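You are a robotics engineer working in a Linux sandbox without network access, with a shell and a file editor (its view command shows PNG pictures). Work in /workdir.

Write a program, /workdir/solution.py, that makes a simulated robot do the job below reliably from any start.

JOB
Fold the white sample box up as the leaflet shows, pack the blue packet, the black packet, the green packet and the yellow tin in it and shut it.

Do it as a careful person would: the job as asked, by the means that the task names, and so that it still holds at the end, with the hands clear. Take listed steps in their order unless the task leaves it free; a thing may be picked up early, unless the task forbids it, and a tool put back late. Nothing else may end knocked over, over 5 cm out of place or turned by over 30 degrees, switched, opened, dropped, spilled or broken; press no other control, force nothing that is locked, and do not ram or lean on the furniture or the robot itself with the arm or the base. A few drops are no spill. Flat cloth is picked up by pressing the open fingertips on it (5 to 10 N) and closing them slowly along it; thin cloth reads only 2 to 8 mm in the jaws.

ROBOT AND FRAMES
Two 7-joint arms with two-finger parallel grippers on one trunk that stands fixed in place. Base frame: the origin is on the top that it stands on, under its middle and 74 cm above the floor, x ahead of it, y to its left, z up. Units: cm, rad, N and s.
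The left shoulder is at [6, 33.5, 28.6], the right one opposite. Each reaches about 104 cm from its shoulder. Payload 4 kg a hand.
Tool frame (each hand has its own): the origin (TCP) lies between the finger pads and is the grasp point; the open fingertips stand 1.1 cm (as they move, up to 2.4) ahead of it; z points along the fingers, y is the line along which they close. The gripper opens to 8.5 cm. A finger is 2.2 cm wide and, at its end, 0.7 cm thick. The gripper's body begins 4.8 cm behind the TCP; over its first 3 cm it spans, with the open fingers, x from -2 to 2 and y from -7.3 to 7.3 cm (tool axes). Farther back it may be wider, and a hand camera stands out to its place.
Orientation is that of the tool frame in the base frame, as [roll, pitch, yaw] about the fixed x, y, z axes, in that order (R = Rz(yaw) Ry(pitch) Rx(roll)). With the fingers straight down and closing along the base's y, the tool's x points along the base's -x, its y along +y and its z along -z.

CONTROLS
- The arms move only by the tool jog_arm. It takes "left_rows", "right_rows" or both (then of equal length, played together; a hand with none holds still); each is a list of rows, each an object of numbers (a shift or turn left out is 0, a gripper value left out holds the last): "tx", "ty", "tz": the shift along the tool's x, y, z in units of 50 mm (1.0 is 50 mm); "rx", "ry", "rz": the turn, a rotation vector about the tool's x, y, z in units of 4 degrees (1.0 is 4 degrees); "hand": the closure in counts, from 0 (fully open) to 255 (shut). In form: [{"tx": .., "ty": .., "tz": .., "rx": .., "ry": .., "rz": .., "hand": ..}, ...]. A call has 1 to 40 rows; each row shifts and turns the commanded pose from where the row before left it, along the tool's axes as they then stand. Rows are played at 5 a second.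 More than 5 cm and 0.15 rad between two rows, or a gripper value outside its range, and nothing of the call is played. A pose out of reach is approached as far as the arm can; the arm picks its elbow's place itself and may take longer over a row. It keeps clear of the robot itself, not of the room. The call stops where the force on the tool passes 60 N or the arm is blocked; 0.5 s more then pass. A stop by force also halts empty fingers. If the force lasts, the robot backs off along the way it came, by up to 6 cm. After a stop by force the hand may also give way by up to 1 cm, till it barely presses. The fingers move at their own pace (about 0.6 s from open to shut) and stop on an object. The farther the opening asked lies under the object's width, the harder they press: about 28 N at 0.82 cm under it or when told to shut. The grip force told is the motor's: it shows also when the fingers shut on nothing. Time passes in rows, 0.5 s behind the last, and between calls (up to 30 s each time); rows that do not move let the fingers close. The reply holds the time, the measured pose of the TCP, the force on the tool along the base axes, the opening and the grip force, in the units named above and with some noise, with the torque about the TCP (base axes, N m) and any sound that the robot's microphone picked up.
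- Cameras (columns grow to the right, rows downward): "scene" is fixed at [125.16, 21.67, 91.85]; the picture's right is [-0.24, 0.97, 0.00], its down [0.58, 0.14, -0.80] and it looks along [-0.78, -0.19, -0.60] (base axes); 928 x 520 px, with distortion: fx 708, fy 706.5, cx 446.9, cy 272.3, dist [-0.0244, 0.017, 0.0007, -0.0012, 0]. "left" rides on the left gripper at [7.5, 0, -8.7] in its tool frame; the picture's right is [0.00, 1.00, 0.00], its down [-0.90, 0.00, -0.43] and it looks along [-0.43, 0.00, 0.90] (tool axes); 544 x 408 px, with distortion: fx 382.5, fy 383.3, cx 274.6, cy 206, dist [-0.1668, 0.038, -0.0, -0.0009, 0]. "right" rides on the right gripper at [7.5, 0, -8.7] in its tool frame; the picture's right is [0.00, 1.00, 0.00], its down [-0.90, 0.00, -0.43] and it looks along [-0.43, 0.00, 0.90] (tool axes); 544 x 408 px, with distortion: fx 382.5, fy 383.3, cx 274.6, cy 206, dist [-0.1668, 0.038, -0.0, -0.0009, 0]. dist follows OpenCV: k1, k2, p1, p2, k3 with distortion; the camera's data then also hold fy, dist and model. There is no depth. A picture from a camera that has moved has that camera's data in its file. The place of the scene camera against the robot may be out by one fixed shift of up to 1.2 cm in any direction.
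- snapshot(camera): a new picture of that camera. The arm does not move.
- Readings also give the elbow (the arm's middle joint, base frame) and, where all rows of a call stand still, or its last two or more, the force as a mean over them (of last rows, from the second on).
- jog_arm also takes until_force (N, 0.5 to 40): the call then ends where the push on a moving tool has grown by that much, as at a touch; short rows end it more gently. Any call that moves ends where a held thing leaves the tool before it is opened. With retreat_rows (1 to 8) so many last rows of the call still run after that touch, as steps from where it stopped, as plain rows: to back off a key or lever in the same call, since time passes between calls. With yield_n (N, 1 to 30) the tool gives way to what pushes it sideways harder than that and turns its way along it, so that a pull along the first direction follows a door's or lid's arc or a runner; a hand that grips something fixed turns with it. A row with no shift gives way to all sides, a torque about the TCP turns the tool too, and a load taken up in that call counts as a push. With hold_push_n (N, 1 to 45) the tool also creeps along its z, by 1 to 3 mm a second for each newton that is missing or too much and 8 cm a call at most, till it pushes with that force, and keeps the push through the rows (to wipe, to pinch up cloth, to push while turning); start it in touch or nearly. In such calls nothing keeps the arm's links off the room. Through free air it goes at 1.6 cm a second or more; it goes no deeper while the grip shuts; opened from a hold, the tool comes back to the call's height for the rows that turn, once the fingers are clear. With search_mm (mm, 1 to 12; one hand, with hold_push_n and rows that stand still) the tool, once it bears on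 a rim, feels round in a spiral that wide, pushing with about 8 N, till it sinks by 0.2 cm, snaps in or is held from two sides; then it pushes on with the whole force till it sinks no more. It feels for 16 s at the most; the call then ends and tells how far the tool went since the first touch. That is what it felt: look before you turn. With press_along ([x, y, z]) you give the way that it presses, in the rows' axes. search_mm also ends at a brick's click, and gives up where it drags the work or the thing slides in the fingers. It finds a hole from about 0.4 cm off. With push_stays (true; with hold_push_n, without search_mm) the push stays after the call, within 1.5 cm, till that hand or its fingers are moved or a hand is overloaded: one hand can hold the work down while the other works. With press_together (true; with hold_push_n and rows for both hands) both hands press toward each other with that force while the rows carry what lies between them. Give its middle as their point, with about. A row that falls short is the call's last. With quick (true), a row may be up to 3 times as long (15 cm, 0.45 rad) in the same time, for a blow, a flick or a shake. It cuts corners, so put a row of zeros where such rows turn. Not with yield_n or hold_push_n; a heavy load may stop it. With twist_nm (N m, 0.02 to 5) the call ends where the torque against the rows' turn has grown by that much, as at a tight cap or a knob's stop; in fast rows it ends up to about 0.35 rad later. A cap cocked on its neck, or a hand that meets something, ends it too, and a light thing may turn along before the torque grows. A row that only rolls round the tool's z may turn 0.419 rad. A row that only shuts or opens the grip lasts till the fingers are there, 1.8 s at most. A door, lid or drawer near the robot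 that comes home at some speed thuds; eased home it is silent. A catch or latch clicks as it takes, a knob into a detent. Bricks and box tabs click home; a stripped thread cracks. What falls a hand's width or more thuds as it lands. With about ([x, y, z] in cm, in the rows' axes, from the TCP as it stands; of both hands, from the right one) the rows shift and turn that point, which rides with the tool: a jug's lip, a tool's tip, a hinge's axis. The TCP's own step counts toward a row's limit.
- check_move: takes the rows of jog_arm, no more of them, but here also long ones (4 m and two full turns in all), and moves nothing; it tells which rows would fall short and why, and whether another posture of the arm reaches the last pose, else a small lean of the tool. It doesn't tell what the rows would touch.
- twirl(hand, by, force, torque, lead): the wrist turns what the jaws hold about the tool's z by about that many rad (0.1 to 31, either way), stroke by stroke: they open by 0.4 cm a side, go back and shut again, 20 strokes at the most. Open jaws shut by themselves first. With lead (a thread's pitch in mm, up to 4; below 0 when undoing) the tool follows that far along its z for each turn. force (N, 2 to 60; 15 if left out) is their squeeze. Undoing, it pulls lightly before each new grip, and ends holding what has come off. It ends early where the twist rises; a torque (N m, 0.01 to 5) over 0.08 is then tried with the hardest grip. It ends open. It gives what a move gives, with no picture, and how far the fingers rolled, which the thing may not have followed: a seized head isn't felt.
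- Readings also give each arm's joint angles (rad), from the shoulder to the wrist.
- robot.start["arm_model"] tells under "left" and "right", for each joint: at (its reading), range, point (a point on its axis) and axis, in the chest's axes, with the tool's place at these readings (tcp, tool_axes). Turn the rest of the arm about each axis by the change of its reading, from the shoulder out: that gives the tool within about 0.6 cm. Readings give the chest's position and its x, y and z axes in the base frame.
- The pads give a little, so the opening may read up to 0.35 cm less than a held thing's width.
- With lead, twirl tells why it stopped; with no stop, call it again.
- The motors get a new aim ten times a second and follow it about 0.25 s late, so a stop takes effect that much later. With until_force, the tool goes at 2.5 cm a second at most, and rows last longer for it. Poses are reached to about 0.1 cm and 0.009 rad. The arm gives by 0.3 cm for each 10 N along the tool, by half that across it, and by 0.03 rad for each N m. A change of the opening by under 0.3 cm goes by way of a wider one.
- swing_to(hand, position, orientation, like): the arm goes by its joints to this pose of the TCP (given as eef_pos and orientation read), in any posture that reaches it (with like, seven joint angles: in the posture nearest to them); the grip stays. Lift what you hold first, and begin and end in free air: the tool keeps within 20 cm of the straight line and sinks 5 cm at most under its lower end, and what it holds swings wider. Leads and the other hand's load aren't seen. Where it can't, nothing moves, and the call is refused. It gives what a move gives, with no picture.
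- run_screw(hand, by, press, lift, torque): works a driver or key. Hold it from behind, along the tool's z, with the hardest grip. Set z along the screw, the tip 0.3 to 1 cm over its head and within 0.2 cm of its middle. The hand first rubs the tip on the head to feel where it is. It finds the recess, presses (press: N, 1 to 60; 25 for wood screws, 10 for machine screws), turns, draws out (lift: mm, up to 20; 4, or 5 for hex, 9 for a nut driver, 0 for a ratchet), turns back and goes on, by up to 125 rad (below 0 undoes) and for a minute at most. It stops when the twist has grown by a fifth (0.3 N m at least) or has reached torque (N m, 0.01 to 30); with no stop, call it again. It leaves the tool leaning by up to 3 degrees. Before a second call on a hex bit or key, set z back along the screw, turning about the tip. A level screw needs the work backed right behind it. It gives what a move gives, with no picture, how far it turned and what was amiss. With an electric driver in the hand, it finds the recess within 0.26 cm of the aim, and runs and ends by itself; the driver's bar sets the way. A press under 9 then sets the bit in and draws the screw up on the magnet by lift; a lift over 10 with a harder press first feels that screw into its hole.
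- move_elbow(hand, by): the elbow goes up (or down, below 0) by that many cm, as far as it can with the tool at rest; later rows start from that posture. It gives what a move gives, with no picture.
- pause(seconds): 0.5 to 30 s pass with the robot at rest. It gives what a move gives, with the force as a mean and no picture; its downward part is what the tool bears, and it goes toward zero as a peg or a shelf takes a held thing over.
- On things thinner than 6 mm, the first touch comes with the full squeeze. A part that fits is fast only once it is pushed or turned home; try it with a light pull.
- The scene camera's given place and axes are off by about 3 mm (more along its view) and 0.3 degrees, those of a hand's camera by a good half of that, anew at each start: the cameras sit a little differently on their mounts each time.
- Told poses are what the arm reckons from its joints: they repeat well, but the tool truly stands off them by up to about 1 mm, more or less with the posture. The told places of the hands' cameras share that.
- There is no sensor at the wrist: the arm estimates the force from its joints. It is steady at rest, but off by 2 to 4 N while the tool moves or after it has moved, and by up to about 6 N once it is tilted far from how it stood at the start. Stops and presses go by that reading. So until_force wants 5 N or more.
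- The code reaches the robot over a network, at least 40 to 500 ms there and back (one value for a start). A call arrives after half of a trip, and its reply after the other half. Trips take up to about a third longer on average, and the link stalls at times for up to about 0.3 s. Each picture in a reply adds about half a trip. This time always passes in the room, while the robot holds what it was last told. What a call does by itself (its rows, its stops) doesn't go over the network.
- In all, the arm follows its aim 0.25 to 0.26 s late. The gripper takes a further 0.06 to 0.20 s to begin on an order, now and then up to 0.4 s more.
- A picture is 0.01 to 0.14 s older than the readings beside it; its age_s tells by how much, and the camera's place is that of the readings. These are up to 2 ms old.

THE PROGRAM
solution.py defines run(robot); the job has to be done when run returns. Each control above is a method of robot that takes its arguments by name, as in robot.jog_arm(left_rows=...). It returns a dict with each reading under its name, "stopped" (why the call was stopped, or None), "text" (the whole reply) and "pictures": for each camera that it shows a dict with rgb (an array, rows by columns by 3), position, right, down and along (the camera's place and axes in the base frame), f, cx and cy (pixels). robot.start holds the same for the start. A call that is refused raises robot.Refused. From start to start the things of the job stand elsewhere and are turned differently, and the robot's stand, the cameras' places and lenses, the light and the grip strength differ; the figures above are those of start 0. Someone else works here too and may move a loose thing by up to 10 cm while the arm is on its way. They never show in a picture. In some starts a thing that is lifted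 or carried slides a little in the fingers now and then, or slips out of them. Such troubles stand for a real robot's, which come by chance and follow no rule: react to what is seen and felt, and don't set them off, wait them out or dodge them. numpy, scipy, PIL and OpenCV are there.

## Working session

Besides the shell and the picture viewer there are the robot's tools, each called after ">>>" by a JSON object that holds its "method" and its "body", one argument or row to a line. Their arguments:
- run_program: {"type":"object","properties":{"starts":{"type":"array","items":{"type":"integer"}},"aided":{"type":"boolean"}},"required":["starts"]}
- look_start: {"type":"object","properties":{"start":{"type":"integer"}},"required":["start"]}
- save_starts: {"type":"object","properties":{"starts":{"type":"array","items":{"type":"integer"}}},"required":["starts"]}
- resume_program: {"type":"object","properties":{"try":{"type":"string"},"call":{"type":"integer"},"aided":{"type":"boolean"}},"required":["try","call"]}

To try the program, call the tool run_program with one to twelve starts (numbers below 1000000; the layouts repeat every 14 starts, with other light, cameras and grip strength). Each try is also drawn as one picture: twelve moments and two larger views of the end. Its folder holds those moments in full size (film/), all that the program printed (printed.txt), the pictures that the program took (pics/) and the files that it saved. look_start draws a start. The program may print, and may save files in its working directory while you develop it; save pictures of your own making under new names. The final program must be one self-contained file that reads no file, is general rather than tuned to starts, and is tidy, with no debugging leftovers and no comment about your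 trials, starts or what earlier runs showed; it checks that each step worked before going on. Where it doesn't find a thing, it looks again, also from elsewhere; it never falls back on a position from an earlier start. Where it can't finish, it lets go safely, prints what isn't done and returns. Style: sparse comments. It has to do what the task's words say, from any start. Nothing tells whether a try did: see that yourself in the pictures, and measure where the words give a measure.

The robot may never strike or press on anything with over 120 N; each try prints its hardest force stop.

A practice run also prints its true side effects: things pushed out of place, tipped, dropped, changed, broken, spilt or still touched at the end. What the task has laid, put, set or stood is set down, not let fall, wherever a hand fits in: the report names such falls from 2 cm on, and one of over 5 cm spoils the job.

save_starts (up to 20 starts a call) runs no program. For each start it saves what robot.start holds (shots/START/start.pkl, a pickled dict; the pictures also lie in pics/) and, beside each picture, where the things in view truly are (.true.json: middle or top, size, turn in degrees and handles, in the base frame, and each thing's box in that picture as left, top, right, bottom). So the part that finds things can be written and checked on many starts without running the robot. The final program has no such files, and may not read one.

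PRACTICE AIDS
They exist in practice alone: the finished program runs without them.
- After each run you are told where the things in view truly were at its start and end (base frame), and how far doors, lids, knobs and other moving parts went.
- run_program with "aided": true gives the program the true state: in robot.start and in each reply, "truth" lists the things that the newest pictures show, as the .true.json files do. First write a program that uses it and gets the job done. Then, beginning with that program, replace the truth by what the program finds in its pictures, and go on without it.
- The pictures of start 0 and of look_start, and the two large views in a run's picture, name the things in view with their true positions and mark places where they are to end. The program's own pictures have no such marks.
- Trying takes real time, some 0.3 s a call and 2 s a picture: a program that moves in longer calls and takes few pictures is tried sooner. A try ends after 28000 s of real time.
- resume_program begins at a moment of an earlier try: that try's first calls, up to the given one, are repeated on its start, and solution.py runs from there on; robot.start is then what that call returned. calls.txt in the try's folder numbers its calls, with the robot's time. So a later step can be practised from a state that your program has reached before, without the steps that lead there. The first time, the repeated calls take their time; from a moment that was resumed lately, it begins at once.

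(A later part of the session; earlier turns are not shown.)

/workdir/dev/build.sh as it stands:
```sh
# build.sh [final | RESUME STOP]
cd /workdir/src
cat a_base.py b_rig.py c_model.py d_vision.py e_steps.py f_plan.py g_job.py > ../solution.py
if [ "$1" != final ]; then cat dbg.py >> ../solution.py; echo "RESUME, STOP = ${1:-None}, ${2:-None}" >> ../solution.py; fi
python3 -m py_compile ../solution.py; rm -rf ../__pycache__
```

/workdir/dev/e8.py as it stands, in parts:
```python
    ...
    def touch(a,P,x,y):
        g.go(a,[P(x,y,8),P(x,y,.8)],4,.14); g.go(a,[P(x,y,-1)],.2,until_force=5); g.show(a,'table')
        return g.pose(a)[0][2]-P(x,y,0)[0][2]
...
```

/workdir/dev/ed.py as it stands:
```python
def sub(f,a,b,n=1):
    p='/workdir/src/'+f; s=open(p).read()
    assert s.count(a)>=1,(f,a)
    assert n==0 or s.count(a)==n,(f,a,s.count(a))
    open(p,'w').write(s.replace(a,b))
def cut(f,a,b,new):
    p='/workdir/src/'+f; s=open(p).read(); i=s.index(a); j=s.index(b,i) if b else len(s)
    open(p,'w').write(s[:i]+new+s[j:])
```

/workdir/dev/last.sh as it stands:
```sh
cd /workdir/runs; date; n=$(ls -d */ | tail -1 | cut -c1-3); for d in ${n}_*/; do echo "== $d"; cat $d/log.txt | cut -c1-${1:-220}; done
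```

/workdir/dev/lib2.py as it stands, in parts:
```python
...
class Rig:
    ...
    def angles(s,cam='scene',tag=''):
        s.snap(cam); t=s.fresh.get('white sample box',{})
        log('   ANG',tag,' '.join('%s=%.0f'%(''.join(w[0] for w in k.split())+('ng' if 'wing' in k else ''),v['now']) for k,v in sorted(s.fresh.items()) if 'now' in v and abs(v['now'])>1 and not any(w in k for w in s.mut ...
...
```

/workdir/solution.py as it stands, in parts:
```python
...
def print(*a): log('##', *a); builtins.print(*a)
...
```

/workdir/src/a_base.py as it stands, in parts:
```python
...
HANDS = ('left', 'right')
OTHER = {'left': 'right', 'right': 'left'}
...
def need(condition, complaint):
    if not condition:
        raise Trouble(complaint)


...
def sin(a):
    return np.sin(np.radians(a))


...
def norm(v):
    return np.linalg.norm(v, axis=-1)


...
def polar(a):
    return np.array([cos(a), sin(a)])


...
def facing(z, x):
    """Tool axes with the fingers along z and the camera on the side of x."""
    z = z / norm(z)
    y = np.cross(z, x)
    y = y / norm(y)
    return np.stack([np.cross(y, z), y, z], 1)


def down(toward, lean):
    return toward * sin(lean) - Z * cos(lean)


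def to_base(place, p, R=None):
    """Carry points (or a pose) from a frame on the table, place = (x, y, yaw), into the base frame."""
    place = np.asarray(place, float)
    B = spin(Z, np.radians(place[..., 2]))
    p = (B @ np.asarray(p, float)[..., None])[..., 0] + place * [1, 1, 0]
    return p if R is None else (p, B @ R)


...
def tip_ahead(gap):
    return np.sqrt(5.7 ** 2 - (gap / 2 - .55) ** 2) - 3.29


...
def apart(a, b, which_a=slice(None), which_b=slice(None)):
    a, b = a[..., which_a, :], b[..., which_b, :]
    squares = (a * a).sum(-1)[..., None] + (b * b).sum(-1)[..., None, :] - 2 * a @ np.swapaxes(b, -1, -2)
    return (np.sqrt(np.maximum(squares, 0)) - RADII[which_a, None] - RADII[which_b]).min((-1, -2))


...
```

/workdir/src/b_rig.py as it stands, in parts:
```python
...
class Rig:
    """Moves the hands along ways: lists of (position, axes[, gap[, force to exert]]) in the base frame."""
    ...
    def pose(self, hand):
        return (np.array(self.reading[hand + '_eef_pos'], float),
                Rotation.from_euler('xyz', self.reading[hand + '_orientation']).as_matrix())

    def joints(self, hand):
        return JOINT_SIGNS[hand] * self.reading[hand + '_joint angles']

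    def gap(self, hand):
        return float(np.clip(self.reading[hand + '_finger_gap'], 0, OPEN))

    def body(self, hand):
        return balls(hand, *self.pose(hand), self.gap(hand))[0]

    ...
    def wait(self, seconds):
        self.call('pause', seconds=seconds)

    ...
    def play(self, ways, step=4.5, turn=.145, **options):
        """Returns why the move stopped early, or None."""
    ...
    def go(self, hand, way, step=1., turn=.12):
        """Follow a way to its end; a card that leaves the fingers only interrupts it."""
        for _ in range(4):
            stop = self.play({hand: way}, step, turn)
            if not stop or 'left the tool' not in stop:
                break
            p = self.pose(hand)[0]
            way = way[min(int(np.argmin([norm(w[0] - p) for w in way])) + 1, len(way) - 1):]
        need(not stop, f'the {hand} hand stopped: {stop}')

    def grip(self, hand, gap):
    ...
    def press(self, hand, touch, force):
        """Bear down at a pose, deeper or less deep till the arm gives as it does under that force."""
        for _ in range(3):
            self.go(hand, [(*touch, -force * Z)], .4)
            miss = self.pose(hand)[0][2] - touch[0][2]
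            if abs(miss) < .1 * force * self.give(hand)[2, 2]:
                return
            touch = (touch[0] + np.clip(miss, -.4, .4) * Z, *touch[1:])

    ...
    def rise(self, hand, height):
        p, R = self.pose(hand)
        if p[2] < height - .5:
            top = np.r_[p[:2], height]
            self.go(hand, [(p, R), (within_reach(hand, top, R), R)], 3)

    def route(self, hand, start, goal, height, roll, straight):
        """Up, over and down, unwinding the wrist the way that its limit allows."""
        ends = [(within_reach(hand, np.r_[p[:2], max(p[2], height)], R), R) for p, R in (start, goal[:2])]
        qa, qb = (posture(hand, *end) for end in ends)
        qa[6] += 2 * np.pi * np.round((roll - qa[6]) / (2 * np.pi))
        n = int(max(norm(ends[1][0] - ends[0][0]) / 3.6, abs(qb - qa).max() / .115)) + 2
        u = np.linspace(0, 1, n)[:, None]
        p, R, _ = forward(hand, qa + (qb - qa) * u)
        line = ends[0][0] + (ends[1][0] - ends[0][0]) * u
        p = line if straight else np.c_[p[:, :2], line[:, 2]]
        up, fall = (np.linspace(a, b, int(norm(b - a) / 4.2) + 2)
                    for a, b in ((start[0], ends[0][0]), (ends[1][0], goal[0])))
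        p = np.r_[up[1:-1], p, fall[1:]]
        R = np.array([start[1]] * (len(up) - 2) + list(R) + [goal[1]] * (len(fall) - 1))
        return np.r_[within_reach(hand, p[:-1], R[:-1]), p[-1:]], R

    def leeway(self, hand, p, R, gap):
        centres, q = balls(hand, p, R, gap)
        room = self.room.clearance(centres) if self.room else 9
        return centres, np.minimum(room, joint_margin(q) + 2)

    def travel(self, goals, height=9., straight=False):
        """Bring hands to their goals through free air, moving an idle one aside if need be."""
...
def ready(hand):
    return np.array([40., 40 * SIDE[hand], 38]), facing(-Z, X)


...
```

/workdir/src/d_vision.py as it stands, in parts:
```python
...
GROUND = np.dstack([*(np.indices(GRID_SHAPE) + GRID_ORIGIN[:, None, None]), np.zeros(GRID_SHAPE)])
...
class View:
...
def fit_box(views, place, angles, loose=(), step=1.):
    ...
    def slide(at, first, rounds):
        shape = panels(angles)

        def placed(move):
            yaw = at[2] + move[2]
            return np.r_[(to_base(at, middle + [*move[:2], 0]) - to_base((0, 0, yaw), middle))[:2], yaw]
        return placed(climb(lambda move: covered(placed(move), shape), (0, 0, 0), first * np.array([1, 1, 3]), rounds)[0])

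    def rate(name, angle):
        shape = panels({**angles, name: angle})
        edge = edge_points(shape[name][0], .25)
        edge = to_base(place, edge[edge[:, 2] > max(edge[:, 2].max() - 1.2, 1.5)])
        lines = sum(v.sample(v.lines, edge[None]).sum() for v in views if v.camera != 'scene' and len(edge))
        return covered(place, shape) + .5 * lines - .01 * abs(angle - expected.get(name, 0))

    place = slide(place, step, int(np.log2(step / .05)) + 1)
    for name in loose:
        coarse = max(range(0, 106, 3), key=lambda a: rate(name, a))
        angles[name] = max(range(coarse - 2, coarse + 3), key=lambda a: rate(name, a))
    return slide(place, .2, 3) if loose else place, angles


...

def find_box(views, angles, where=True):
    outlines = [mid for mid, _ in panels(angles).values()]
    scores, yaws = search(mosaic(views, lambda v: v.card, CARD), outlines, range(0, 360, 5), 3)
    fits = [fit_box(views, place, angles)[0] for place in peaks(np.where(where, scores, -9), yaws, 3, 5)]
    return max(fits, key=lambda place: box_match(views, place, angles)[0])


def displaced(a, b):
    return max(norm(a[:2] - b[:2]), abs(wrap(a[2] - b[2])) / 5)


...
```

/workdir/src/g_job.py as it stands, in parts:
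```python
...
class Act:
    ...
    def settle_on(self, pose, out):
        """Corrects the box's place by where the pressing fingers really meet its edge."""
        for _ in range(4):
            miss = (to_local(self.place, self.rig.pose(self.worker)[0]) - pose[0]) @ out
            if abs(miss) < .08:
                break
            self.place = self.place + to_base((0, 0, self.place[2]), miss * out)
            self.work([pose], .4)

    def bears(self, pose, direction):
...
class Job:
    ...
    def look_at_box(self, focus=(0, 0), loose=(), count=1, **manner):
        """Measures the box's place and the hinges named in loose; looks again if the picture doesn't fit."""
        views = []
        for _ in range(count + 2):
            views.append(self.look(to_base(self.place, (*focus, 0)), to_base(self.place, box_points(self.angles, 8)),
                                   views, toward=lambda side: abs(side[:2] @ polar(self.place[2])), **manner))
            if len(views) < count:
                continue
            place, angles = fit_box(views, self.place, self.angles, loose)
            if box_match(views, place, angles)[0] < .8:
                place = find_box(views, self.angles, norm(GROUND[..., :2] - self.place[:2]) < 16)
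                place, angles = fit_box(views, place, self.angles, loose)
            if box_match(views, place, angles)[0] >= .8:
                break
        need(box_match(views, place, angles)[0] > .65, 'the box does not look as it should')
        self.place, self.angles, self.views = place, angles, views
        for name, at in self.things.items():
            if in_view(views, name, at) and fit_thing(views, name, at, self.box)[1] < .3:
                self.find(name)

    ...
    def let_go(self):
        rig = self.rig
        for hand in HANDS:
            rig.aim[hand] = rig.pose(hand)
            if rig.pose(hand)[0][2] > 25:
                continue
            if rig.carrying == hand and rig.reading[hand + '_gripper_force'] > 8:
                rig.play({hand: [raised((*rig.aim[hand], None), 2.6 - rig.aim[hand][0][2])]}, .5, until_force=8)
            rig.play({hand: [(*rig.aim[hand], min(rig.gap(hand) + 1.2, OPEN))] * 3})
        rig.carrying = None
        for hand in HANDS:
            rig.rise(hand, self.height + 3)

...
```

```bash
cd /workdir/src; cat > e.py <<'EOF'
exec(open('../dev/ed.py').read())
sub('b_rig.py', "self.go(hand, [(*touch, -force * Z)], .4)", "self.go(hand, [(*touch[:3], -force * Z)], .4)")
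sub('b_rig.py', "    def route(self, hand", '''    def disentangle(self, height):
        """Raise both hands; one that is hemmed in first steps away from what is nearest."""
        for _ in range(4):
            for hand in HANDS:
                try:
                    self.rise(hand, height)
                except Trouble:
                    p, R = self.pose(hand)
                    steps = p + [np.r_[3 * polar(a), 1] for a in range(0, 360, 30)]
                    centres, free = self.leeway(hand, steps, np.array([R] * len(steps)), self.gap(hand))
                    free = np.minimum(free, apart(centres, self.body(OTHER[hand])[None]))
                    self.play({hand: [(steps[free.argmax()], R)]}, 1, until_force=15)

    def route(self, hand''')
sub('g_job.py', """        for hand in HANDS:
            rig.rise(hand, self.height + 3)
""", """        rig.disentangle(self.height + 3)
""")
sub('g_job.py', """            self.place = self.place + to_base((0, 0, self.place[2]), miss * out)
""", """            self.place = self.place + to_base((0, 0, self.place[2]), miss * out)
            need(displaced(self.place, self.held_at) < 1.6, 'the blank gives way')
""")
sub('d_vision.py', """    place = slide(place, step, int(np.log2(step / .05)) + 1)
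    for name in loose:
        coarse = max(range(0, 106, 3), key=lambda a: rate(name, a))
        angles[name] = max(range(coarse - 2, coarse + 3), key=lambda a: rate(name, a))
""", """    for _ in range(4):
        place, before = slide(place, step, int(np.log2(step / .05)) + 1), dict(angles)
        for name in loose:
            coarse = max(range(0, 106, 3), key=lambda a: rate(name, a))
            angles[name] = max(range(coarse - 2, coarse + 3), key=lambda a: rate(name, a))
        if all(abs(angles[name] - before.get(name, 0)) < 6 for name in loose):
            break
""")
sub('d_vision.py', "def find_box(views, angles, where=True):", "def find_box(views, angles, where=True, yaws=range(0, 360, 5)):")
sub('d_vision.py', "outlines, range(0, 360, 5), 3)", "outlines, yaws, 3)")
sub('g_job.py', """                place = find_box(views, self.angles, norm(GROUND[..., :2] - self.place[:2]) < 16)
""", """                place = find_box(views, self.angles, norm(GROUND[..., :2] - self.place[:2]) < 16,
                                 self.place[2] + np.arange(-60, 61, 5))
""")
EOF
python3 e.py; sh ../dev/build.sh
```

```text
(no output)
```

>>> {"method": "run_program", "body": {
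  "starts": [7,10,4],
  "aided": true
}}

```text
start 7: the program ran to its end; ended at 781 s after 276 calls; force stops 3, the hardest at 61 N; side effects: none; picture: runs/036_start7/film.png
truly, at the start (base frame, cm): white sample box middle [52.2, 13.5, 0.2], turned 177.0 degrees; blue packet middle [45.0, 42.5, 1.0], turned 176.0 degrees; white sample box inside top [52.2, 13.3, 0.3], turned 177.0 degrees; black packet middle [42.9, 56.3, 0.9], turned 22.0 degrees; green packet middle [53.5, 51.1, 1.0], turned 156.0 degrees; yellow tin middle [61.8, 44.5, 0.9], turned -1.0 degrees; white sample box right back ear middle [40.5, 3.9, 0.2], turned to 0.0 degrees (shut 90.0, open 0.0); leaflet middle [16.5, -5.2, 13.3], turned 90.0 degrees; white sample box right lid wing middle [41.1, -6.2, 0.2], turned to 0.0 degrees (shut 90.0, open 0.0); white sample box right side middle [41.0, 14.0, 0.2], turned to -0.0 degrees (shut 90.0, open 0.0); white sample box back wall middle [51.7, 3.3, 0.2], turned to -0.0 degrees (shut 90.0, open 0.0); white sample box lid middle [51.2, -6.4, 0.2], turned to -0.0 degrees (shut 90.0, open 0.0); white sample box inner wall middle [53.0, 29.4, 0.2], turned to -0.0 degrees (shut 90.0, open 0.0); white sample box right front ear middle [41.5, 24.3, 0.2], turned to -0.0 degrees (shut 90.0, open 0.0); white sample box wall top middle [52.9, 26.6, 0.2], turned to -0.0 degrees (shut 90.0, open 0.0); white sample box lid flap middle [50.8, -15.6, 0.2], turned to 0.0 degrees (shut 90.0, open 0.0)
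truly, at the end (base frame, cm): white sample box middle [51.6, 38.1, 0.2], turned 167.0 degrees; blue packet middle [37.9, -14.0, 1.0], turned -180.0 degrees; white sample box inside top [51.6, 37.9, 0.3], turned 167.0 degrees; black packet middle [42.9, 56.3, 0.9], turned 22.0 degrees; green packet middle [30.1, 37.9, 1.0], turned 0.0 degrees; yellow tin middle [36.0, 47.9, 0.9], turned -1.0 degrees; white sample box inner wall middle [53.8, 47.3, 6.8], turned to 58.3 degrees (shut 90.0, open 0.0); white sample box right side middle [42.8, 40.1, 2.7], turned to 79.9 degrees (shut 90.0, open 0.0); white sample box right back ear middle [43.4, 31.4, 3.1], turned to 67.8 degrees (shut 90.0, open 0.0); white sample box right front ear middle [47.3, 46.8, 3.2], turned to 86.4 degrees (shut 90.0, open 0.0); black nozzle holder middle [37.0, -43.0, 2.6], turned -90.0 degrees; white sample box wall top middle [54.1, 48.7, 4.5], turned to 18.9 degrees (shut 90.0, open 0.0); red suction cup middle [43.0, -34.0, 0.9], turned -90.0 degrees; green seal ring middle [49.0, -43.0, 1.5], turned -90.0 degrees; seal rest middle [49.0, -43.0, 0.8], turned 90.0 degrees; white sample box front wall middle [53.8, 47.1, 2.2], turned to 51.7 degrees (shut 90.0, open 0.0)
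truly, parts that move: white sample box right back ear turns from 90 (shut) to 0 (open) degrees: 0 at the start, -3 to 154.1 on the way, 67.8 at the end; white sample box right lid wing turns from 90 (shut) to 0 (open) degrees: 0 at the start, 0 to 0.3 on the way, 0.2 at the end; white sample box right side turns from 90 (shut) to 0 (open) degrees: -0 at the start, -0 to 136 on the way, 79.9 at the end; white sample box back wall turns from 90 (shut) to 0 (open) degrees: -0 at the start, -0.2 to 4.3 on the way, 0 at the end; white sample box lid turns from 90 (shut) to 0 (open) degrees: -0 at the start, -0 to 0.1 on the way, -0 at the end; white sample box inner wall turns from 90 (shut) to 0 (open) degrees: -0 at the start, -0 to 113.9 on the way, 58.3 at the end; white sample box right front ear turns from 90 (shut) to 0 (open) degrees: -0 at the start, -3 to 155.8 on the way, 86.4 at the end; white sample box wall top turns from 90 (shut) to 0 (open) degrees: -0 at the start, -0 to 42.5 on the way, 18.9 at the end
Setback: the left hand stopped: stopped in row 10 (left hand): the force on the tool passed its limit at 60 N (the readings are from after the stop); the commanded pose is now the measured one
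Setback: the left hand stopped: stopped in row 8 (left hand): the force on the tool passed its limit at 61 N (the readings are from after the stop); the commanded pose is now the measured one
Setback: the left hand stopped: stopped in row 7 (left hand): the force on the tool passed its limit at 61 N (the readings are from after the stop); the commanded pose is now the measured one
Stopped, as the left hand stopped: stopped in row 7 (left hand): the force on the tool passed its limit at 61 N (the readings are from after the stop); the commanded pose is now the measured one. Not done: front, ('wing', -1), ('wing', 1), flap, blue packet, black packet, green packet, yellow tin, lid

start 10: the program ran to its end; ended at 1286 s after 478 calls; force stops 0; side effects: none; picture: runs/036_start10/film.png
truly, at the start (base frame, cm): white sample box middle [12.2, -15.3, 0.2], turned 145.0 degrees; blue packet middle [39.7, 2.4, 1.0], turned 106.0 degrees; white sample box inside top [12.1, -15.4, 0.3], turned 145.0 degrees; black packet middle [4.0, 10.5, 0.9], turned -104.0 degrees; green packet middle [32.0, 9.2, 1.0], turned 93.0 degrees; yellow tin middle [26.0, 16.2, 0.9], turned 25.0 degrees; white sample box left front ear middle [27.2, -13.4, 0.2], turned to -0.0 degrees (shut 90.0, open 0.0); white sample box left side middle [21.3, -21.8, 0.2], turned to 0.0 degrees (shut 90.0, open 0.0); white sample box inner wall middle [21.4, -2.2, 0.2], turned to -0.0 degrees (shut 90.0, open 0.0); white sample box wall top middle [19.7, -4.6, 0.2], turned to -0.0 degrees (shut 90.0, open 0.0); white sample box left back ear middle [15.4, -30.1, 0.2], turned to 0.0 degrees (shut 90.0, open 0.0); white sample box front wall middle [18.1, -6.9, 0.2], turned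 to -0.0 degrees (shut 90.0, open 0.0)
truly, at the end (base frame, cm): white sample box middle [41.3, 5.1, 0.2], turned 180.0 degrees; blue packet middle [44.2, 7.7, 1.3], turned 92.0 degrees; white sample box inside top [41.3, 4.9, 0.3], turned 180.0 degrees; black packet middle [37.4, 1.5, 1.2], turned 94.0 degrees; green packet middle [37.1, 8.2, 1.3], turned -89.0 degrees; yellow tin middle [43.3, 0.8, 1.2], turned 117.0 degrees; white sample box lid flap middle [41.3, -22.6, 3.3], turned to 68.0 degrees (shut 90.0, open 0.0); white sample box wall top middle [41.3, 12.4, 5.3], turned to 76.8 degrees (shut 90.0, open 0.0); white sample box right lid wing middle [33.2, -15.0, 2.9], turned to 92.4 degrees (shut 90.0, open 0.0); white sample box left lid wing middle [49.4, -15.0, 2.9], turned to 94.3 degrees (shut 90.0, open 0.0); white sample box front wall middle [41.3, 12.8, 2.7], turned to 89.6 degrees (shut 90.0, open 0.0); white sample box lid middle [41.3, -14.8, 0.9], turned to -0.8 degrees (shut 90.0, open 0.0); white sample box inner wall middle [41.3, 12.1, 2.9], turned to 102.2 degrees (shut 90.0, open 0.0)
truly, parts that move: white sample box left front ear turns from 90 (shut) to 0 (open) degrees: -0 at the start, -5.8 to 154.5 on the way, 89.6 at the end; white sample box left side turns from 90 (shut) to 0 (open) degrees: 0 at the start, 0 to 137.4 on the way, 88.6 at the end; white sample box inner wall turns from 90 (shut) to 0 (open) degrees: -0 at the start, -0 to 122.7 on the way, 102.2 at the end; white sample box wall top turns from 90 (shut) to 0 (open) degrees: -0 at the start, -0 to 79 on the way, 76.8 at the end; white sample box left back ear turns from 90 (shut) to 0 (open) degrees: 0 at the start, -5.8 to 155 on the way, 85.6 at the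 end; white sample box front wall turns from 90 (shut) to 0 (open) degrees: -0 at the start, -0 to 93.1 on the way, 89.6 at the end; white sample box back wall turns from 90 (shut) to 0 (open) degrees: -0 at the start, -1.2 to 11.3 on the way, 4.1 at the end; white sample box right side turns from 90 (shut) to 0 (open) degrees: -0 at the start, -0 to 136.3 on the way, 91.3 at the end
Setback: the fold stands at only 57 degrees
The box is folded, packed and shut.

start 4: the program ran to its end; ended at 982 s after 331 calls; force stops 0; side effects: none; picture: runs/036_start4/film.png
truly, at the start (base frame, cm): white sample box middle [23.4, -28.4, 0.2], turned 43.0 degrees; blue packet middle [43.9, -49.1, 1.0], turned -65.0 degrees; white sample box inside top [23.3, -28.2, 0.3], turned 43.0 degrees; black packet middle [36.5, -51.3, 0.9], turned -43.0 degrees; green packet middle [45.0, -19.1, 1.0], turned 74.0 degrees; yellow tin middle [25.6, -57.4, 0.9], turned 0.0 degrees; leaflet middle [27.0, 8.3, 13.3], turned -55.0 degrees; white sample box right front ear middle [38.6, -28.1, 0.2], turned to -0.0 degrees (shut 90.0, open 0.0); white sample box inner wall middle [34.4, -40.0, 0.2], turned to -0.0 degrees (shut 90.0, open 0.0); white sample box wall top middle [32.4, -37.9, 0.2], turned to -0.0 degrees (shut 90.0, open 0.0); white sample box front wall middle [30.4, -35.8, 0.2], turned to -0.0 degrees (shut 90.0, open 0.0); white sample box right side middle [31.6, -20.7, 0.2], turned to -0.0 degrees (shut 90.0, open 0.0); white sample box right back ear middle [24.5, -13.3, 0.2], turned to 0.0 degrees (shut 90.0, open 0.0); white sample box right lid wing middle [16.9, -6.7, 0.2], turned to 0.0 degrees (shut 90.0, open 0.0); white sample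 box left side middle [15.3, -36.1, 0.2], turned to 0.0 degrees (shut 90.0, open 0.0); white sample box back wall middle [16.4, -20.9, 0.2], turned to -0.0 degrees (shut 90.0, open 0.0)
truly, at the end (base frame, cm): white sample box middle [32.7, -49.4, 0.2], turned -19.0 degrees; blue packet middle [14.0, -14.0, 1.0], turned 60.0 degrees; white sample box inside top [32.8, -49.2, 0.3], turned -19.0 degrees; black packet middle [11.9, -2.1, 0.9], turned 150.0 degrees; yellow tin middle [21.9, -18.1, 0.9], turned -29.0 degrees; white sample box right back ear middle [41.1, -44.3, 3.2], turned to 85.7 degrees (shut 90.0, open 0.0); white sample box left back ear middle [29.1, -40.3, 3.2], turned to 85.9 degrees (shut 90.0, open 0.0); white sample box right side middle [41.3, -52.3, 2.7], turned to 79.9 degrees (shut 90.0, open 0.0); white sample box inner wall middle [30.0, -57.5, 5.7], turned to 71.0 degrees (shut 90.0, open 0.0); white sample box back wall middle [36.0, -39.7, 0.2], turned to 0.0 degrees (shut 90.0, open 0.0); white sample box lid middle [39.0, -30.5, 0.2], turned to -0.0 degrees (shut 90.0, open 0.0); white sample box left side middle [24.1, -46.5, 2.7], turned to 79.8 degrees (shut 90.0, open 0.0); white sample box right lid wing middle [48.8, -33.4, 0.2], turned to 0.2 degrees (shut 90.0, open 0.0); white sample box right front ear middle [36.2, -58.5, 3.2], turned to 85.3 degrees (shut 90.0, open 0.0); white sample box wall top middle [29.2, -59.7, 4.5], turned to 36.2 degrees (shut 90.0, open 0.0); white sample box left front ear middle [24.4, -54.6, 3.2], turned to 85.4 degrees (shut 90.0, open 0.0)
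truly, parts that move: white sample box right front ear turns from 90 (shut) to 0 (open) degrees: -0 at the start, -3.2 to 155.6 on the way, 85.3 at the end; white sample box inner wall turns from 90 (shut) to 0 (open) degrees: -0 at the start, -0 to 122.8 on the way, 71 at the end; white sample box wall top turns from 90 (shut) to 0 (open) degrees: -0 at the start, -0.7 to 63.4 on the way, 36.2 at the end; white sample box front wall turns from 90 (shut) to 0 (open) degrees: -0 at the start, -0.6 to 92.1 on the way, 50.8 at the end; white sample box right side turns from 90 (shut) to 0 (open) degrees: -0 at the start, -0 to 136.1 on the way, 79.9 at the end; white sample box right back ear turns from 90 (shut) to 0 (open) degrees: 0 at the start, -3.2 to 154.5 on the way, 85.7 at the end; white sample box right lid wing turns from 90 (shut) to 0 (open) degrees: 0 at the start, 0 to 0.2 on the way, 0.2 at the end; white sample box left side turns from 90 (shut) to 0 (open) degrees: 0 at the start, 0 to 135.8 on the way, 79.8 at the end
Setback: the tabs did not click home
Setback: the left hand stopped: stopped in row 12 (left hand): the arm was blocked; the commanded pose is now the measured one
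Setback: the left hand stopped: stopped in row 1 (left hand): the arm was blocked; the commanded pose is now the measured one
Stopped, as the left hand stopped: stopped in row 1 (left hand): the arm was blocked; the commanded pose is now the measured one. Not done: front, ('wing', -1), ('wing', 1), flap, blue packet, black packet, green packet, yellow tin, lid
```

```bash
cd /workdir; sh dev/last.sh 170 | grep -v "^## Stopped"
```

```text
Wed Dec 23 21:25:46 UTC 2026
== 036_start10/
   look at [ 12.2 -15.2 144.8] err [ 0.06 -0.03] -0.2 m1.00 n2 | 
[29 80s 84r] survey at [ 12.2 -15.2 144.8] err [ 0.06 -0.03] -0.2 blu [ 40   2 106] bla [ 4 11 75] gre [32  9 95] yel [26 16  0]
[29 80s 87r] SLIDE left [0. 3. 3.] 0.0 to [ 20.2 -11.2 144.8] 5
     >> 38 jog_arm stopped in row 3 (left hand): the held thing left the tool
   look at [ 18.1 -13.  144.2] err [-0.03 -0.22] 0.2 m1.00 n1 | 
[41 110s 115r] PARK blue packet right db0.0 [ 40.   2. 106.] -> [14. 18.  0.] err [ 0.  -0.2]
[51 140s 141r] PARK green packet right db0.0 [32.  9. 95.] -> [12. 10.  0.] err [ 0.   -0.05]
[60 165s 160r] SLIDE left [0. 3. 3.] 0.0 to [ 26.1  -5.  144.2] 5
     >> 68 jog_arm stopped in row 5 (left hand): the held thing left the tool
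     >> 70 jog_arm stopped in row 3 (left hand): the held thing left the tool
   look at [ 23.9  -7.9 143.9] err [-0.07 -0.01] -0.1 m1.00 n1 | 
[73 196s 186r] FOLD s- left 0 5
   press right F [2. 0. 8.] lagF [  9.   2. -38.] miss [-0.24 -0.01 -0.05]
   settle -0.25
   bears 0.55
   look at [ 21.5  -6.3 144.1] err [0.05 0.01] 0.1 m1.00 n1 s-=57 | ls=56
## Setback: the fold stands at only 57 degrees
   look at [ 21.4  -6.4 144. ] err [0.04 0.08] 0.0 m1.00 n2 s-=57 s+=0 | ls=56
[100 275s 257r] FOLD s- left 0 6
[100 275s 257r] PARK green packet right db0.0 [12. 10.  0.] -> [36. 14.  0.] err [-0.1  0. ]
[109 298s 276r] FOLD s- left 0 6
[109 298s 276r] PARK yellow tin right db0.0 [26. 16.  0.] -> [44.  6.  0.] err [-0.15  0.05]
[118 315s 290r] FOLD s- left 0 6
   press right F [ 1. -1.  8.] lagF [  6.   3. -36.] miss [-0.13 -0.18 -0.04]
   look at [ 21.4  -6.1 144.2] err [ 0.11 -0.07] 0.2 m1.00 n1 s-=80 | ls=80
[135 359s 349r] PARK yellow tin right db0.0 [44.  6.  0.] -> [26. 18.  0.] err [0. 0.]
[144 402s 397r] PARK green packet right db0.0 [36. 14.  0.] -> [34. 20.  0.] err [0. 0.]
[153 438s 441r] SLIDE left [-10.   0.   5.] 0.0 to [ 31.4  -4.1 144.2] 6
   look at [ 31.2  -4.1 144.2] err [-0.02  0.12] 0.2 m1.00 n1 | 
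[163 483s 469r] FOLD s+ right 0 7
   press left F [-3. -1. 18.] lagF [  1.  -4. -32.] miss [-0.08  0.2  -0.08]
   settle -0.54
   bears 0.81
   look at [ 31.7  -4.2 145.1] err [0.08 0.04] 0.1 m1.00 n1 s+=80 | ls=80 rbe=-1 rs=80
[187 548s 524r] FOLD e-+ right 0 0
   press left F [-0.  1. 14.] lagF [  5.  -5. -37.] miss [-0.25  0.21 -0.07]
     >> 199 jog_arm stopped in row 4 (left hand): the held thing left the tool
   look at [ 31.6  -4.3 145.1] err [0.13 0.09] 0.1 m1.00 n1 e-+=86 | lbe=86 ls=80 rs=80
[202 584s 561r] FOLD e-- left 1 11
   press right F [1. 0. 9.] lagF [ -2.  12. -39.] miss [ 0.13 -0.28 -0.03]
   look at [ 31.7  -4.3 145.1] err [0.07 0.11] 0.1 m1.00 n1 e--=100 | lbe=86 lfe=85 ls=81 rs=80
[219 623s 594r] FOLD e+- left 0 11
   press right F [0. 0. 8.] lagF [ -0.   8. -36.] miss [ 0.01 -0.18 -0.02]
   look at [ 31.7  -4.3 144.8] err [0.04 0.05] -0.2 m0.99 n1 e+-=105 | lbe=86 lfe=85 ls=81 rfe=86 rs=80
[233 654s 622r] FOLD e++ left 0 13
   press right F [ 1.  2. 17.] lagF [  3.   6. -34.] miss [-0.12 -0.27 -0.09]
     >> 246 jog_arm stopped in row 4 (right hand): the held thing left the tool
   look at [ 31.8  -4.1 144.8] err [ 0.1  -0.13] -0.2 m0.99 n1 e++=86 | lbe=86 lfe=85 ls=81 rbe=86 rfe=86 rs=80
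[250 693s 657r] FOLD inner left 0 1
   press right F [ 1.  0. 11.] lagF [  5.   6. -40.] miss [-0.27 -0.28 -0.03]
   settle -0.29
   bears 0.99
   look at [ 31.7  -4.4 144.8] err [ 0.04 -0.35] -0.2 m0.99 n1 inner=36 | iw=4 lbe=86 lfe=85 ls=81 rbe=86 rfe=86 rs=80 wt=12
[267 729s 698r] SLIDE left [-10.   0.   5.] 0.0 to [ 41.7   3.6 124.8] 6
   look at [ 41.2   3.4 125.2] err [-0.03  0.15] 0.2 m0.99 n1 | 
[276 756s 720r] FOLD front left 1 5
   look at [ 41.4   3.6 125.2] err [ 0.1 -0.1] 0.2 m0.98 n1 | 
   hover False at [ 41.4   3.6 125.2] err [ 0.1 -0.1] 0.2
[281 771s 735r] FOLD front left 1 5
   press right F [ 3.  3. 19.] lagF [  9.  15. -46.] miss [-0.23 -0.36 -0.08]
   press right F [ 3.  2. 19.] lagF [ 11.  16. -47.] miss [-0.3  -0.37 -0.08]
     >> 298 jog_arm stopped in row 4 (left hand): the held thing left the tool
     >> 305 jog_arm heard: click, click
   look at [ 41.1   4.3 126.4] err [ 0.34 -0.19] 0.4 m0.90 n1 front=91 | fw=90 iw=100 wt=79
[310 860s 835r] FOLD w+ right 0 9
   press left F [-3.  0. 18.] lagF [  1.  -9. -37.] miss [-0.07  0.3  -0.05]
   settle -0.16
   bears 0.76
   look at [ 40.7   4.3 127.4] err [0.5  0.11] 0.4 m0.92 n1 w+=105 | fw=90 iw=100 rlwng=93 wt=79
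[332 915s 876r] FOLD w- left 0 1
   press right F [ 2.  1. 10.] lagF [ 11.   6. -45.] miss [-0.23 -0.17 -0.05]
   settle -0.12
   bears 0.73
   look at [ 40.1   5.  129.1] err [0.84 0.12] 2.1 m0.95 n1 w-=101 | fw=90 iw=100 llwng=95 rlwng=93 wt=79
[353 970s 921r] FOLD flap left 0 21
   press right F [ 2.  2. 12.] lagF [ -1.   9. -36.] miss [ 0.07 -0.25 -0.05]
   settle -0.12
   bears 0.80
   look at [ 40.7   5.  128.6] err [ 0.45 -0.06] 0.6 m0.94 n1 flap=59 | fw=90 iw=100 llwng=94 lf=64 rlwng=93 wt=79
[374 1012s 956r] PACK blue packet right db0.0 [14. 18.  0.] -> [ 45.   4. 399.] err [0. 0.]
   look at [ 40.8   5.  128.3] err [ 0.4  -0.12] 0.3 m0.89 n1 | 
[385 1038s 976r] PARK black packet right db4.0 [ 4. 11. 75.] -> [12. 10.  0.] err [-0.2  0.1]
[395 1062s 992r] PACK black packet right db0.0 [12. 10.  0.] -> [ 36.   6. 218.] err [ 8.  -0.5]
   look at [ 40.9   4.6 127.5] err [ 0. -0.] -0.5 m0.88 n1 | 
[407 1090s 1011r] PACK green packet left db0.0 [34. 20.  0.] -> [ 42.   9. 218.] err [0. 0.]
   look at [ 40.8   4.8 128.1] err [ 0.26 -0.06] 0.1 m0.90 n1 | 
[418 1115s 1032r] PACK yellow tin right db0.0 [26. 18.  0.] -> [ 39.   0. 398.] err [-0.1  0. ]
   look at [ 40.8   4.9 128.4] err [ 0.3  -0.06] 0.4 m0.89 n1 | 
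[429 1141s 1053r] SLIDE left [-10.   0.   5.] 0.0 to [ 40.8   4.9 178.4] 6
   look at [ 40.8   4.8 178.6] err [ 0.33 -0.04] 0.6 m0.90 n1 | 
[438 1165s 1072r] FOLD lid right 0 0
   look at [41.8 -6.  88. ] err [-0.47 11.07] -92.0 m0.67 n4 lid=88 | bw=4 fw=90 iw=102 llwng=94 lf=64 rlwng=92 wt=77
## The box is folded, packed and shut.
END 1175r bw=4 fw=90 iw=102 lbe=86 lfe=90 llwng=94 ls=89 lf=64 rbe=77 rfe=90 rlwng=92 rs=91 wt=77
== 036_start4/
   look at [ 23.4 -28.2  43.3] err [0.02 0.09] 0.3 m0.99 n2 | 
[33 82s 93r] survey at [ 23.4 -28.2  43.3] err [0.02 0.09] 0.3 blu [ 44 -49 112] bla [ 37 -51 136] gre [ 45 -19  73] yel [ 25 -58  30]
[33 82s 94r] PARK black packet right db0.0 [ 37. -51. 136.] -> [ 36. -56.   0.] err [ 0.  -0.1]
[43 110s 117r] SLIDE left [0. 3. 3.] 0.0 to [ 23.4 -32.2  43.3] 3
     >> 50 jog_arm stopped in row 3 (left hand): the held thing left the tool
   look at [ 23.  -31.3  43.3] err [-0.08 -0.12] 0.3 m0.99 n1 | 
[54 136s 139r] FOLD s+ left 0 21
   press right F [-1.  4. 12.] lagF [ -4.   3. -34.] miss [ 0.2  -0.14 -0.03]
   settle -0.19
   bears 0.73
   look at [ 22.7 -31.2  43.9] err [0.23 0.24] -0.1 m1.00 n1 s+=80 | rbe=-1 rfe=-1 rs=80
[73 189s 194r] SLIDE right [10.  0.  5.] 0.0 to [ 30.7 -27.2  63.9] 5
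   look at [ 30.6 -26.9  64.3] err [0.18 0.42] 0.3 m1.00 n1 | 
[82 220s 226r] PARK green packet right db0.0 [ 45. -19.  73.] -> [44. 10. 30.] err [0. 0.]
[91 255s 263r] SLIDE left [10.  0.  5.] 0.0 to [ 42.6 -26.9  84.3] 7
   look at [ 42.7 -26.9  84.5] err [0.17 0.21] 0.5 m1.00 n1 | 
[103 298s 295r] FOLD s- right 0 5
   press left F [-1. -0. 25.] lagF [  8. -15. -41.] miss [-0.22  0.36 -0.1 ]
   settle 0.00
   bears 0.64
   look at [ 42.7 -26.9  83.8] err [-0.04  0.14] -0.2 m0.99 n1 s-=80 | lbe=-1 lfe=-1 ls=79 rbe=-1 rfe=-1 rs=80
[121 352s 344r] FOLD e+- right 1 14
   press left F [ 1. -5. 19.] lagF [  5. -17. -43.] miss [-0.21  0.48 -0.15]
     >> 134 jog_arm stopped in row 4 (left hand): the held thing left the tool
   look at [ 42.5 -26.8  83.5] err [0.11 0.34] -0.5 m0.98 n1 e+-=82 | lbe=-1 lfe=-1 ls=79 rbe=-1 rfe=87 rs=80
[137 392s 380r] FOLD e-- right 1 0
   press left F [ 2.  0. 22.] lagF [  4. -11. -39.] miss [-0.11  0.39 -0.18]
     >> 151 jog_arm stopped in row 4 (left hand): the held thing left the tool
   look at [ 42.7 -26.7  84. ] err [0.23 0.23] 0.0 m0.99 n1 e--=84 | lbe=-1 lfe=87 ls=80 rfe=86 rs=80
[157 442s 433r] SLIDE right [-10.   0.   5.] 0.0 to [ 42.7 -26.7 134. ] 6
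   look at [ 42.6 -26.4 133.6] err [0.19 0.12] -0.3 m0.96 n1 | 
[166 471s 461r] PARK blue packet right db0.5 [ 44. -49. 112.] -> [ 14. -14. 240.] err [-0.15 -0.  ]
[176 508s 494r] PARK black packet right db0.5 [ 36. -56.   0.] -> [ 12.  -2. 330.] err [-0.3  0. ]
[185 542s 529r] PARK yellow tin right db0.5 [ 25. -58.  30.] -> [ 22. -18.   0.] err [-0.4 -0.2]
[194 575s 560r] SLIDE right [-10.   0.   5.] 0.0 to [ 46.6 -32.4 173.6] 5
   look at [ 46.6 -32.1 173.5] err [ 0.14 -0.2 ] -0.5 m0.99 n1 | 
[203 603s 582r] FOLD e-+ right 1 5
   press left F [ 0. -2. 22.] lagF [  8. -10. -38.] miss [-0.27  0.29 -0.17]
     >> 215 jog_arm stopped in row 4 (left hand): the held thing left the tool
   look at [ 46.7 -32.4 173.4] err [-0.09  0.03] -0.6 m0.99 n1 e-+=93 | lbe=86 lfe=87 ls=80 rfe=86 rs=80
[218 644s 616r] FOLD e++ right 0 5
   press left F [-0. -0. 22.] lagF [ 10. -13. -40.] miss [-0.35  0.33 -0.17]
     >> 230 jog_arm stopped in row 4 (left hand): the held thing left the tool
   look at [ 46.6 -32.1 173.6] err [ 0.16 -0.12] -0.4 m0.98 n1 e++=94 | lbe=86 lfe=87 ls=80 rbe=86 rfe=86 rs=80
[233 685s 650r] FOLD inner left 0 0
   press right F [ 1.  2. 15.] lagF [  6.  -0. -37.] miss [-0.28  0.04 -0.03]
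   settle -0.62
   bears 0.65
   look at [ 46.6 -33.2 173.6] err [-0.08  0.13] -0.4 m0.99 n1 inner=25 | iw=4 lbe=86 lfe=87 ls=80 rbe=86 rfe=86 rs=80 wt=12
[249 726s 693r] SLIDE right [9. 1. 5.] 0.5 to [ 32.6 -49.2 -16.4] 18
   look at [ 32.6 -48.7 -16. ] err [-0.03  0.34] -0.0 m0.99 n1 | 
[259 761s 727r] FOLD front right 0 3
   press left F [ 2. -2. 27.] lagF [ 12. -36. -50.] miss [-0.11  0.5  -0.17]
   press left F [ 2.  0. 26.] lagF [ 13. -36. -50.] miss [-0.15  0.52 -0.15]
     >> 279 jog_arm stopped in row 7 (right hand): the held thing left the tool
## Setback: the tabs did not click home
   look at [ 32.6 -49.5 -18.6] err [-0.07  0.09] -0.6 m0.97 n2 front=69 top=1 inner=25 | fw=51 iw=71 lbe=86 lfe=85 ls=80 rbe=86 rfe=85 rs=80 wt=36
[296 876s 844r] FOLD front right 0 3
     >> 304 jog_arm stopped in row 12 (left hand): the arm was blocked
## Setback: the left hand stopped: stopped in row 12 (left hand): the arm was blocked; the commanded pose is now the measured one
   look at [ 32.6 -49.2 -18.7] err [-0.1   0.27] -0.7 m0.97 n2 front=70 top=2 inner=25 | fw=51 iw=71 lbe=86 lfe=85 ls=80 rbe=86 rfe=85 rs=80 wt=36
[315 932s 879r] FOLD front right 0 3
   press left F [ 3. -1. 28.] lagF [ 15. -41. -53.] miss [-0.2   0.53 -0.14]
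     >> 325 jog_arm stopped in row 1 (left hand): the arm was blocked
## Setback: the left hand stopped: stopped in row 1 (left hand): the arm was blocked; the commanded pose is now the measured one
END 912r fw=51 iw=71 lbe=86 lfe=85 ls=80 rbe=86 rfe=85 rs=80 wt=36
== 036_start7/
   look at [ 52.4  13.5 177.2] err [-0.17 -0.01] 0.2 m1.00 n2 | 
[32 80s 90r] survey at [ 52.4  13.5 177.2] err [-0.17 -0.01] 0.2 blu [45 43 -4] bla [43 56 26] gre [ 54  51 156] yel [62 44  0]
[32 80s 90r] FOLD s- left 0 8
   press right F [ 5. -1. 24.] lagF [ 12.  13. -45.] miss [-0.28 -0.33 -0.07]
   settle -0.43
   bears 0.82
   look at [ 52.   13.5 177.6] err [-0.15 -0.  ] 0.6 m1.00 n1 s-=80 | ls=81
[53 138s 144r] FOLD s+ right 0 7
   press left F [ 1. -1. 18.] lagF [  6.  -5. -35.] miss [-0.26  0.23 -0.08]
   settle -0.08
   bears 0.82
   look at [ 52.4  13.4 178. ] err [-0.25  0.07] 0.0 m1.00 n1 s+=80 | ls=80 rbe=-1 rfe=-1 rs=79
[72 192s 191r] FOLD e-- left 1 0
   press right F [-1. -2. 20.] lagF [  9.   5. -38.] miss [-0.41 -0.12 -0.1 ]
     >> 85 jog_arm stopped in row 4 (right hand): the held thing left the tool
   look at [ 52.3  13.4 178. ] err [-0.2   0.08] -0.0 m0.99 n1 e--=101 | lfe=87 ls=81 rbe=-1 rfe=-1 rs=79
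[88 231s 227r] FOLD e+- left 0 0
   press right F [ 2. -2. 18.] lagF [ 10.   5. -38.] miss [-0.44 -0.17 -0.1 ]
     >> 100 jog_arm stopped in row 3 (right hand): the held thing left the tool
   look at [ 52.3  13.4 178. ] err [-0.16  0.03] -0.0 m0.99 n1 e+-=104 | lfe=87 ls=81 rbe=-1 rfe=86 rs=80
[103 268s 267r] FOLD e++ right 0 0
   press left F [ 1. -1. 16.] lagF [ 10.  -2. -41.] miss [-0.44  0.04 -0.03]
     >> 115 jog_arm stopped in row 3 (left hand): the held thing left the tool
   look at [ 52.3  13.4 178. ] err [-0.22  0.04] -0.0 m0.98 n1 e++=84 | lfe=87 ls=81 rbe=85 rfe=86 rs=80
[118 304s 304r] FOLD e-+ right 0 0
   press left F [-1.  0. 17.] lagF [  9.  -3. -39.] miss [-0.39  0.13 -0.05]
     >> 130 jog_arm stopped in row 4 (left hand): the held thing left the tool
   look at [ 52.3  13.4 178. ] err [-0.24  0.07] 0.0 m0.98 n1 e-+=85 | lbe=87 lfe=87 ls=81 rbe=85 rfe=86 rs=80
[133 342s 342r] FOLD inner left 0 5
   press right F [ 1.  1. 24.] lagF [ 13.  16. -45.] miss [-0.38 -0.39 -0.08]
   settle 0.00
   bears 0.85
   look at [ 52.3  13.1 178.2] err [-0.32  0.05] 0.2 m0.98 n1 inner=24 | iw=10 lbe=87 lfe=87 ls=81 rbe=85 rfe=86 rs=80 wt=8
[148 378s 388r] SLIDE left [-10.   0.   5.] 0.0 to [ 52.3  21.1 178.2] 5
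   look at [ 52.6  21.  178.2] err [-0.27  0.08] 0.2 m0.99 n1 | 
[157 409s 425r] PARK yellow tin left db0.0 [62. 44.  0.] -> [36. 48.  0.] err [0.3 0. ]
[166 442s 454r] SLIDE left [-10.   0.   5.] 0.0 to [ 54.6  27.  158.2] 4
   look at [ 54.7  26.9 158.4] err [-0.17 -0.02] 0.4 m0.99 n1 | 
[175 471s 488r] PARK blue packet left db0.0 [45. 43. -4.] -> [ 38. -14.   0.] err [-0.   -0.75]
[184 506s 525r] PARK green packet left db0.5 [ 54.  51. 156.] -> [30. 38.  0.] err [0.3 0. ]
     >> 192 jog_arm stopped in row 15 (left hand): the force on the tool changed by as much as was asked
[194 548s 566r] SLIDE left [-10.   0.   5.] 0.0 to [ 50.7  34.9 168.4] 5
   look at [ 50.9  35.  168.4] err [-0.29 -0.09] -0.6 m0.99 n1 | 
[203 576s 590r] FOLD front left 1 3
   press right F [ 4. -1. 25.] lagF [ 14.  18. -44.] miss [-0.17 -0.3  -0.09]
   press right F [ 4.  1. 24.] lagF [ 15.  19. -44.] miss [-0.19 -0.34 -0.1 ]
     >> 222 jog_arm stopped in row 10 (left hand): the force on the tool passed its limit at 60 N (the readings are from after the stop)
## Setback: the left hand stopped: stopped in row 10 (left hand): the force on the tool passed its limit at 60 N (the readings are from after the stop); the commanded pos
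   look at [ 51.1  34.4 166.4] err [-0.09 -0.07] 0.4 m0.98 n2 front=70 top=2 inner=22 | fw=52 iw=57 lbe=86 lfe=87 ls=81 rbe=85 rfe=86 rs=80 wt=19
[232 657s 664r] FOLD front left 1 2
   press right F [ 3.  0. 22.] lagF [ 17.  27. -48.] miss [-0.22 -0.37 -0.07]
   press right F [ 3.  0. 22.] lagF [ 16.  26. -47.] miss [-0.22 -0.37 -0.07]
     >> 245 jog_arm stopped in row 8 (left hand): the force on the tool passed its limit at 61 N (the readings are from after the stop)
## Setback: the left hand stopped: stopped in row 8 (left hand): the force on the tool passed its limit at 61 N (the readings are from after the stop); the commanded pose
     >> 248 jog_arm left hand out of reach, approached as far as the arm can: row 5 (row 5: joint 6 at its end (1 is at the shoulder); short by 2.0 cm and 0.0 rad)
   look at [ 51.2  36.  167.1] err [-0.06 -0.04] 0.1 m0.99 n2 front=73 top=2 inner=22 | fw=52 iw=58 lbe=69 lfe=87 ls=81 rbe=70 rfe=86 rs=80 wt=19
[256 724s 736r] FOLD front left 1 4
   press right F [ 3.  2. 25.] lagF [ 17.  32. -52.] miss [-0.24 -0.49 -0.07]
   press right F [ 4.  3. 23.] lagF [ 16.  30. -50.] miss [-0.24 -0.49 -0.07]
     >> 269 jog_arm stopped in row 7 (left hand): the force on the tool passed its limit at 61 N (the readings are from after the stop)
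## Setback: the left hand stopped: stopped in row 7 (left hand): the force on the tool passed its limit at 61 N (the readings are from after the stop); the commanded pose
     >> 272 jog_arm left hand out of reach, approached as far as the arm can: row 5 (row 5: joint 6 at its end (1 is at the shoulder); short by 1.7 cm and 0.017 rad)
END 788r fw=52 iw=58 lbe=69 lfe=87 ls=81 rbe=70 rfe=86 rs=80 wt=19
```

```bash
cd /workdir; cp solution.py dev/sol036.py; cat src/a_base.py src/b_rig.py > solution.py; cat >> solution.py <<'EOF'
import pickle
def run(robot):
    g=Rig(robot); D=[]
    def rec(h,tag):
        D.append((h,tag,g.aim[h][0].copy(),*g.pose(h),np.array(g.reading[h+'_force']),np.array(g.reading[h+'_moment']),g.joints(h),g.reading['clock']))
    for h,x,y,lean in (('left',30,30,0),('left',40,30,0),('left',52,13,0),('left',60,28,0),('left',48,0,30),('right',36,-25,0),('right',52,0,0),('right',50,13,0),('right',45,-22,-30)):
        R=facing(down(X,lean),X); p=np.array([x,y,.3+1.1*abs(sin(lean))])-R[:,2]*tip_ahead(0)
        g.travel({h:(p+6*Z,R,0),OTHER[h]:ready(OTHER[h])},12); g.go(h,[(p+.8*Z,R,0)]); rec(h,'free')
        for d in (.3,.6,1,1.4,1.8):
            if g.play({h:[(p-d*Z,R,0)]},.4): break
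            rec(h,'z')
            if g.reading[h+'_force'][2]>30: break
        g.wait(2); rec(h,'wait'); q=g.aim[h][0]
        for v in (.35*X,-.35*X,.35*Y,-.35*Y):
            if g.play({h:[(q+v,R,0)]},.4): break
            rec(h,'xy')
        g.go(h,[(p+Z,R,0),(p+10*Z,R,0)],2)
    pickle.dump(D,open('D.pkl','wb'))
EOF
cd dev; ls ../runs/036_start10/film; python3 - <<'EOF'
import glob
print(sorted(glob.glob('/workdir/runs/036_start10/pics/*.png'))[-12:])
EOF
sed -n 438,480p ../runs/036_start10/calls.txt | tr '\n' ';' | sed 's/ s jog_arm//g'
```

```text
00_0s.png
01_31s.png
02_92s.png
03_149s.png
04_205s.png
05_292s.png
06_387s.png
07_578s.png
08_719s.png
09_992s.png
10_1158s.png
11_1286s.png
['/workdir/runs/036_start10/pics/452_right.png', '/workdir/runs/036_start10/pics/454_left.png', '/workdir/runs/036_start10/pics/464_left.png', '/workdir/runs/036_start10/pics/466_right.png', '/workdir/runs/036_start10/pics/475_left.png', '/workdir/runs/036_start10/pics/477_left.png', '/workdir/runs/036_start10/pics/485_left.png', '/workdir/runs/036_start10/pics/488_right.png', '/workdir/runs/036_start10/pics/517_right.png', '/workdir/runs/036_start10/pics/519_left.png', '/workdir/runs/036_start10/pics/522_left.png', '/workdir/runs/036_start10/pics/524_left.png']
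438 1165.1 s snapshot;439 1169.3;440 1170.6 s move_elbow;441 1170.7 s snapshot;442 1171.9;443 1175.2;444 1176.0;445 1179.6;446 1181.3;447 1182.7;448 1188.7;449 1191.3 s pause;450 1196.8;451 1203.2;452 1205.8 s pause;453 1206.8;454 1211.9;455 1214.3;456 1216.0;457 1217.6;458 1219.4;459 1221.8;460 1224.7;461 1229.5;462 1232.3;463 1235.2;464 1238.8 s pause;465 1241.4;466 1242.8;467 1243.7;468 1248.6;469 1248.6 s snapshot;470 1254.6;471 1254.7 s snapshot;472 1266.0;473 1267.4;474 1267.5 s snapshot;475 1273.7;476 1273.8 s snapshot;477 1282.2;478 1285.6;
```

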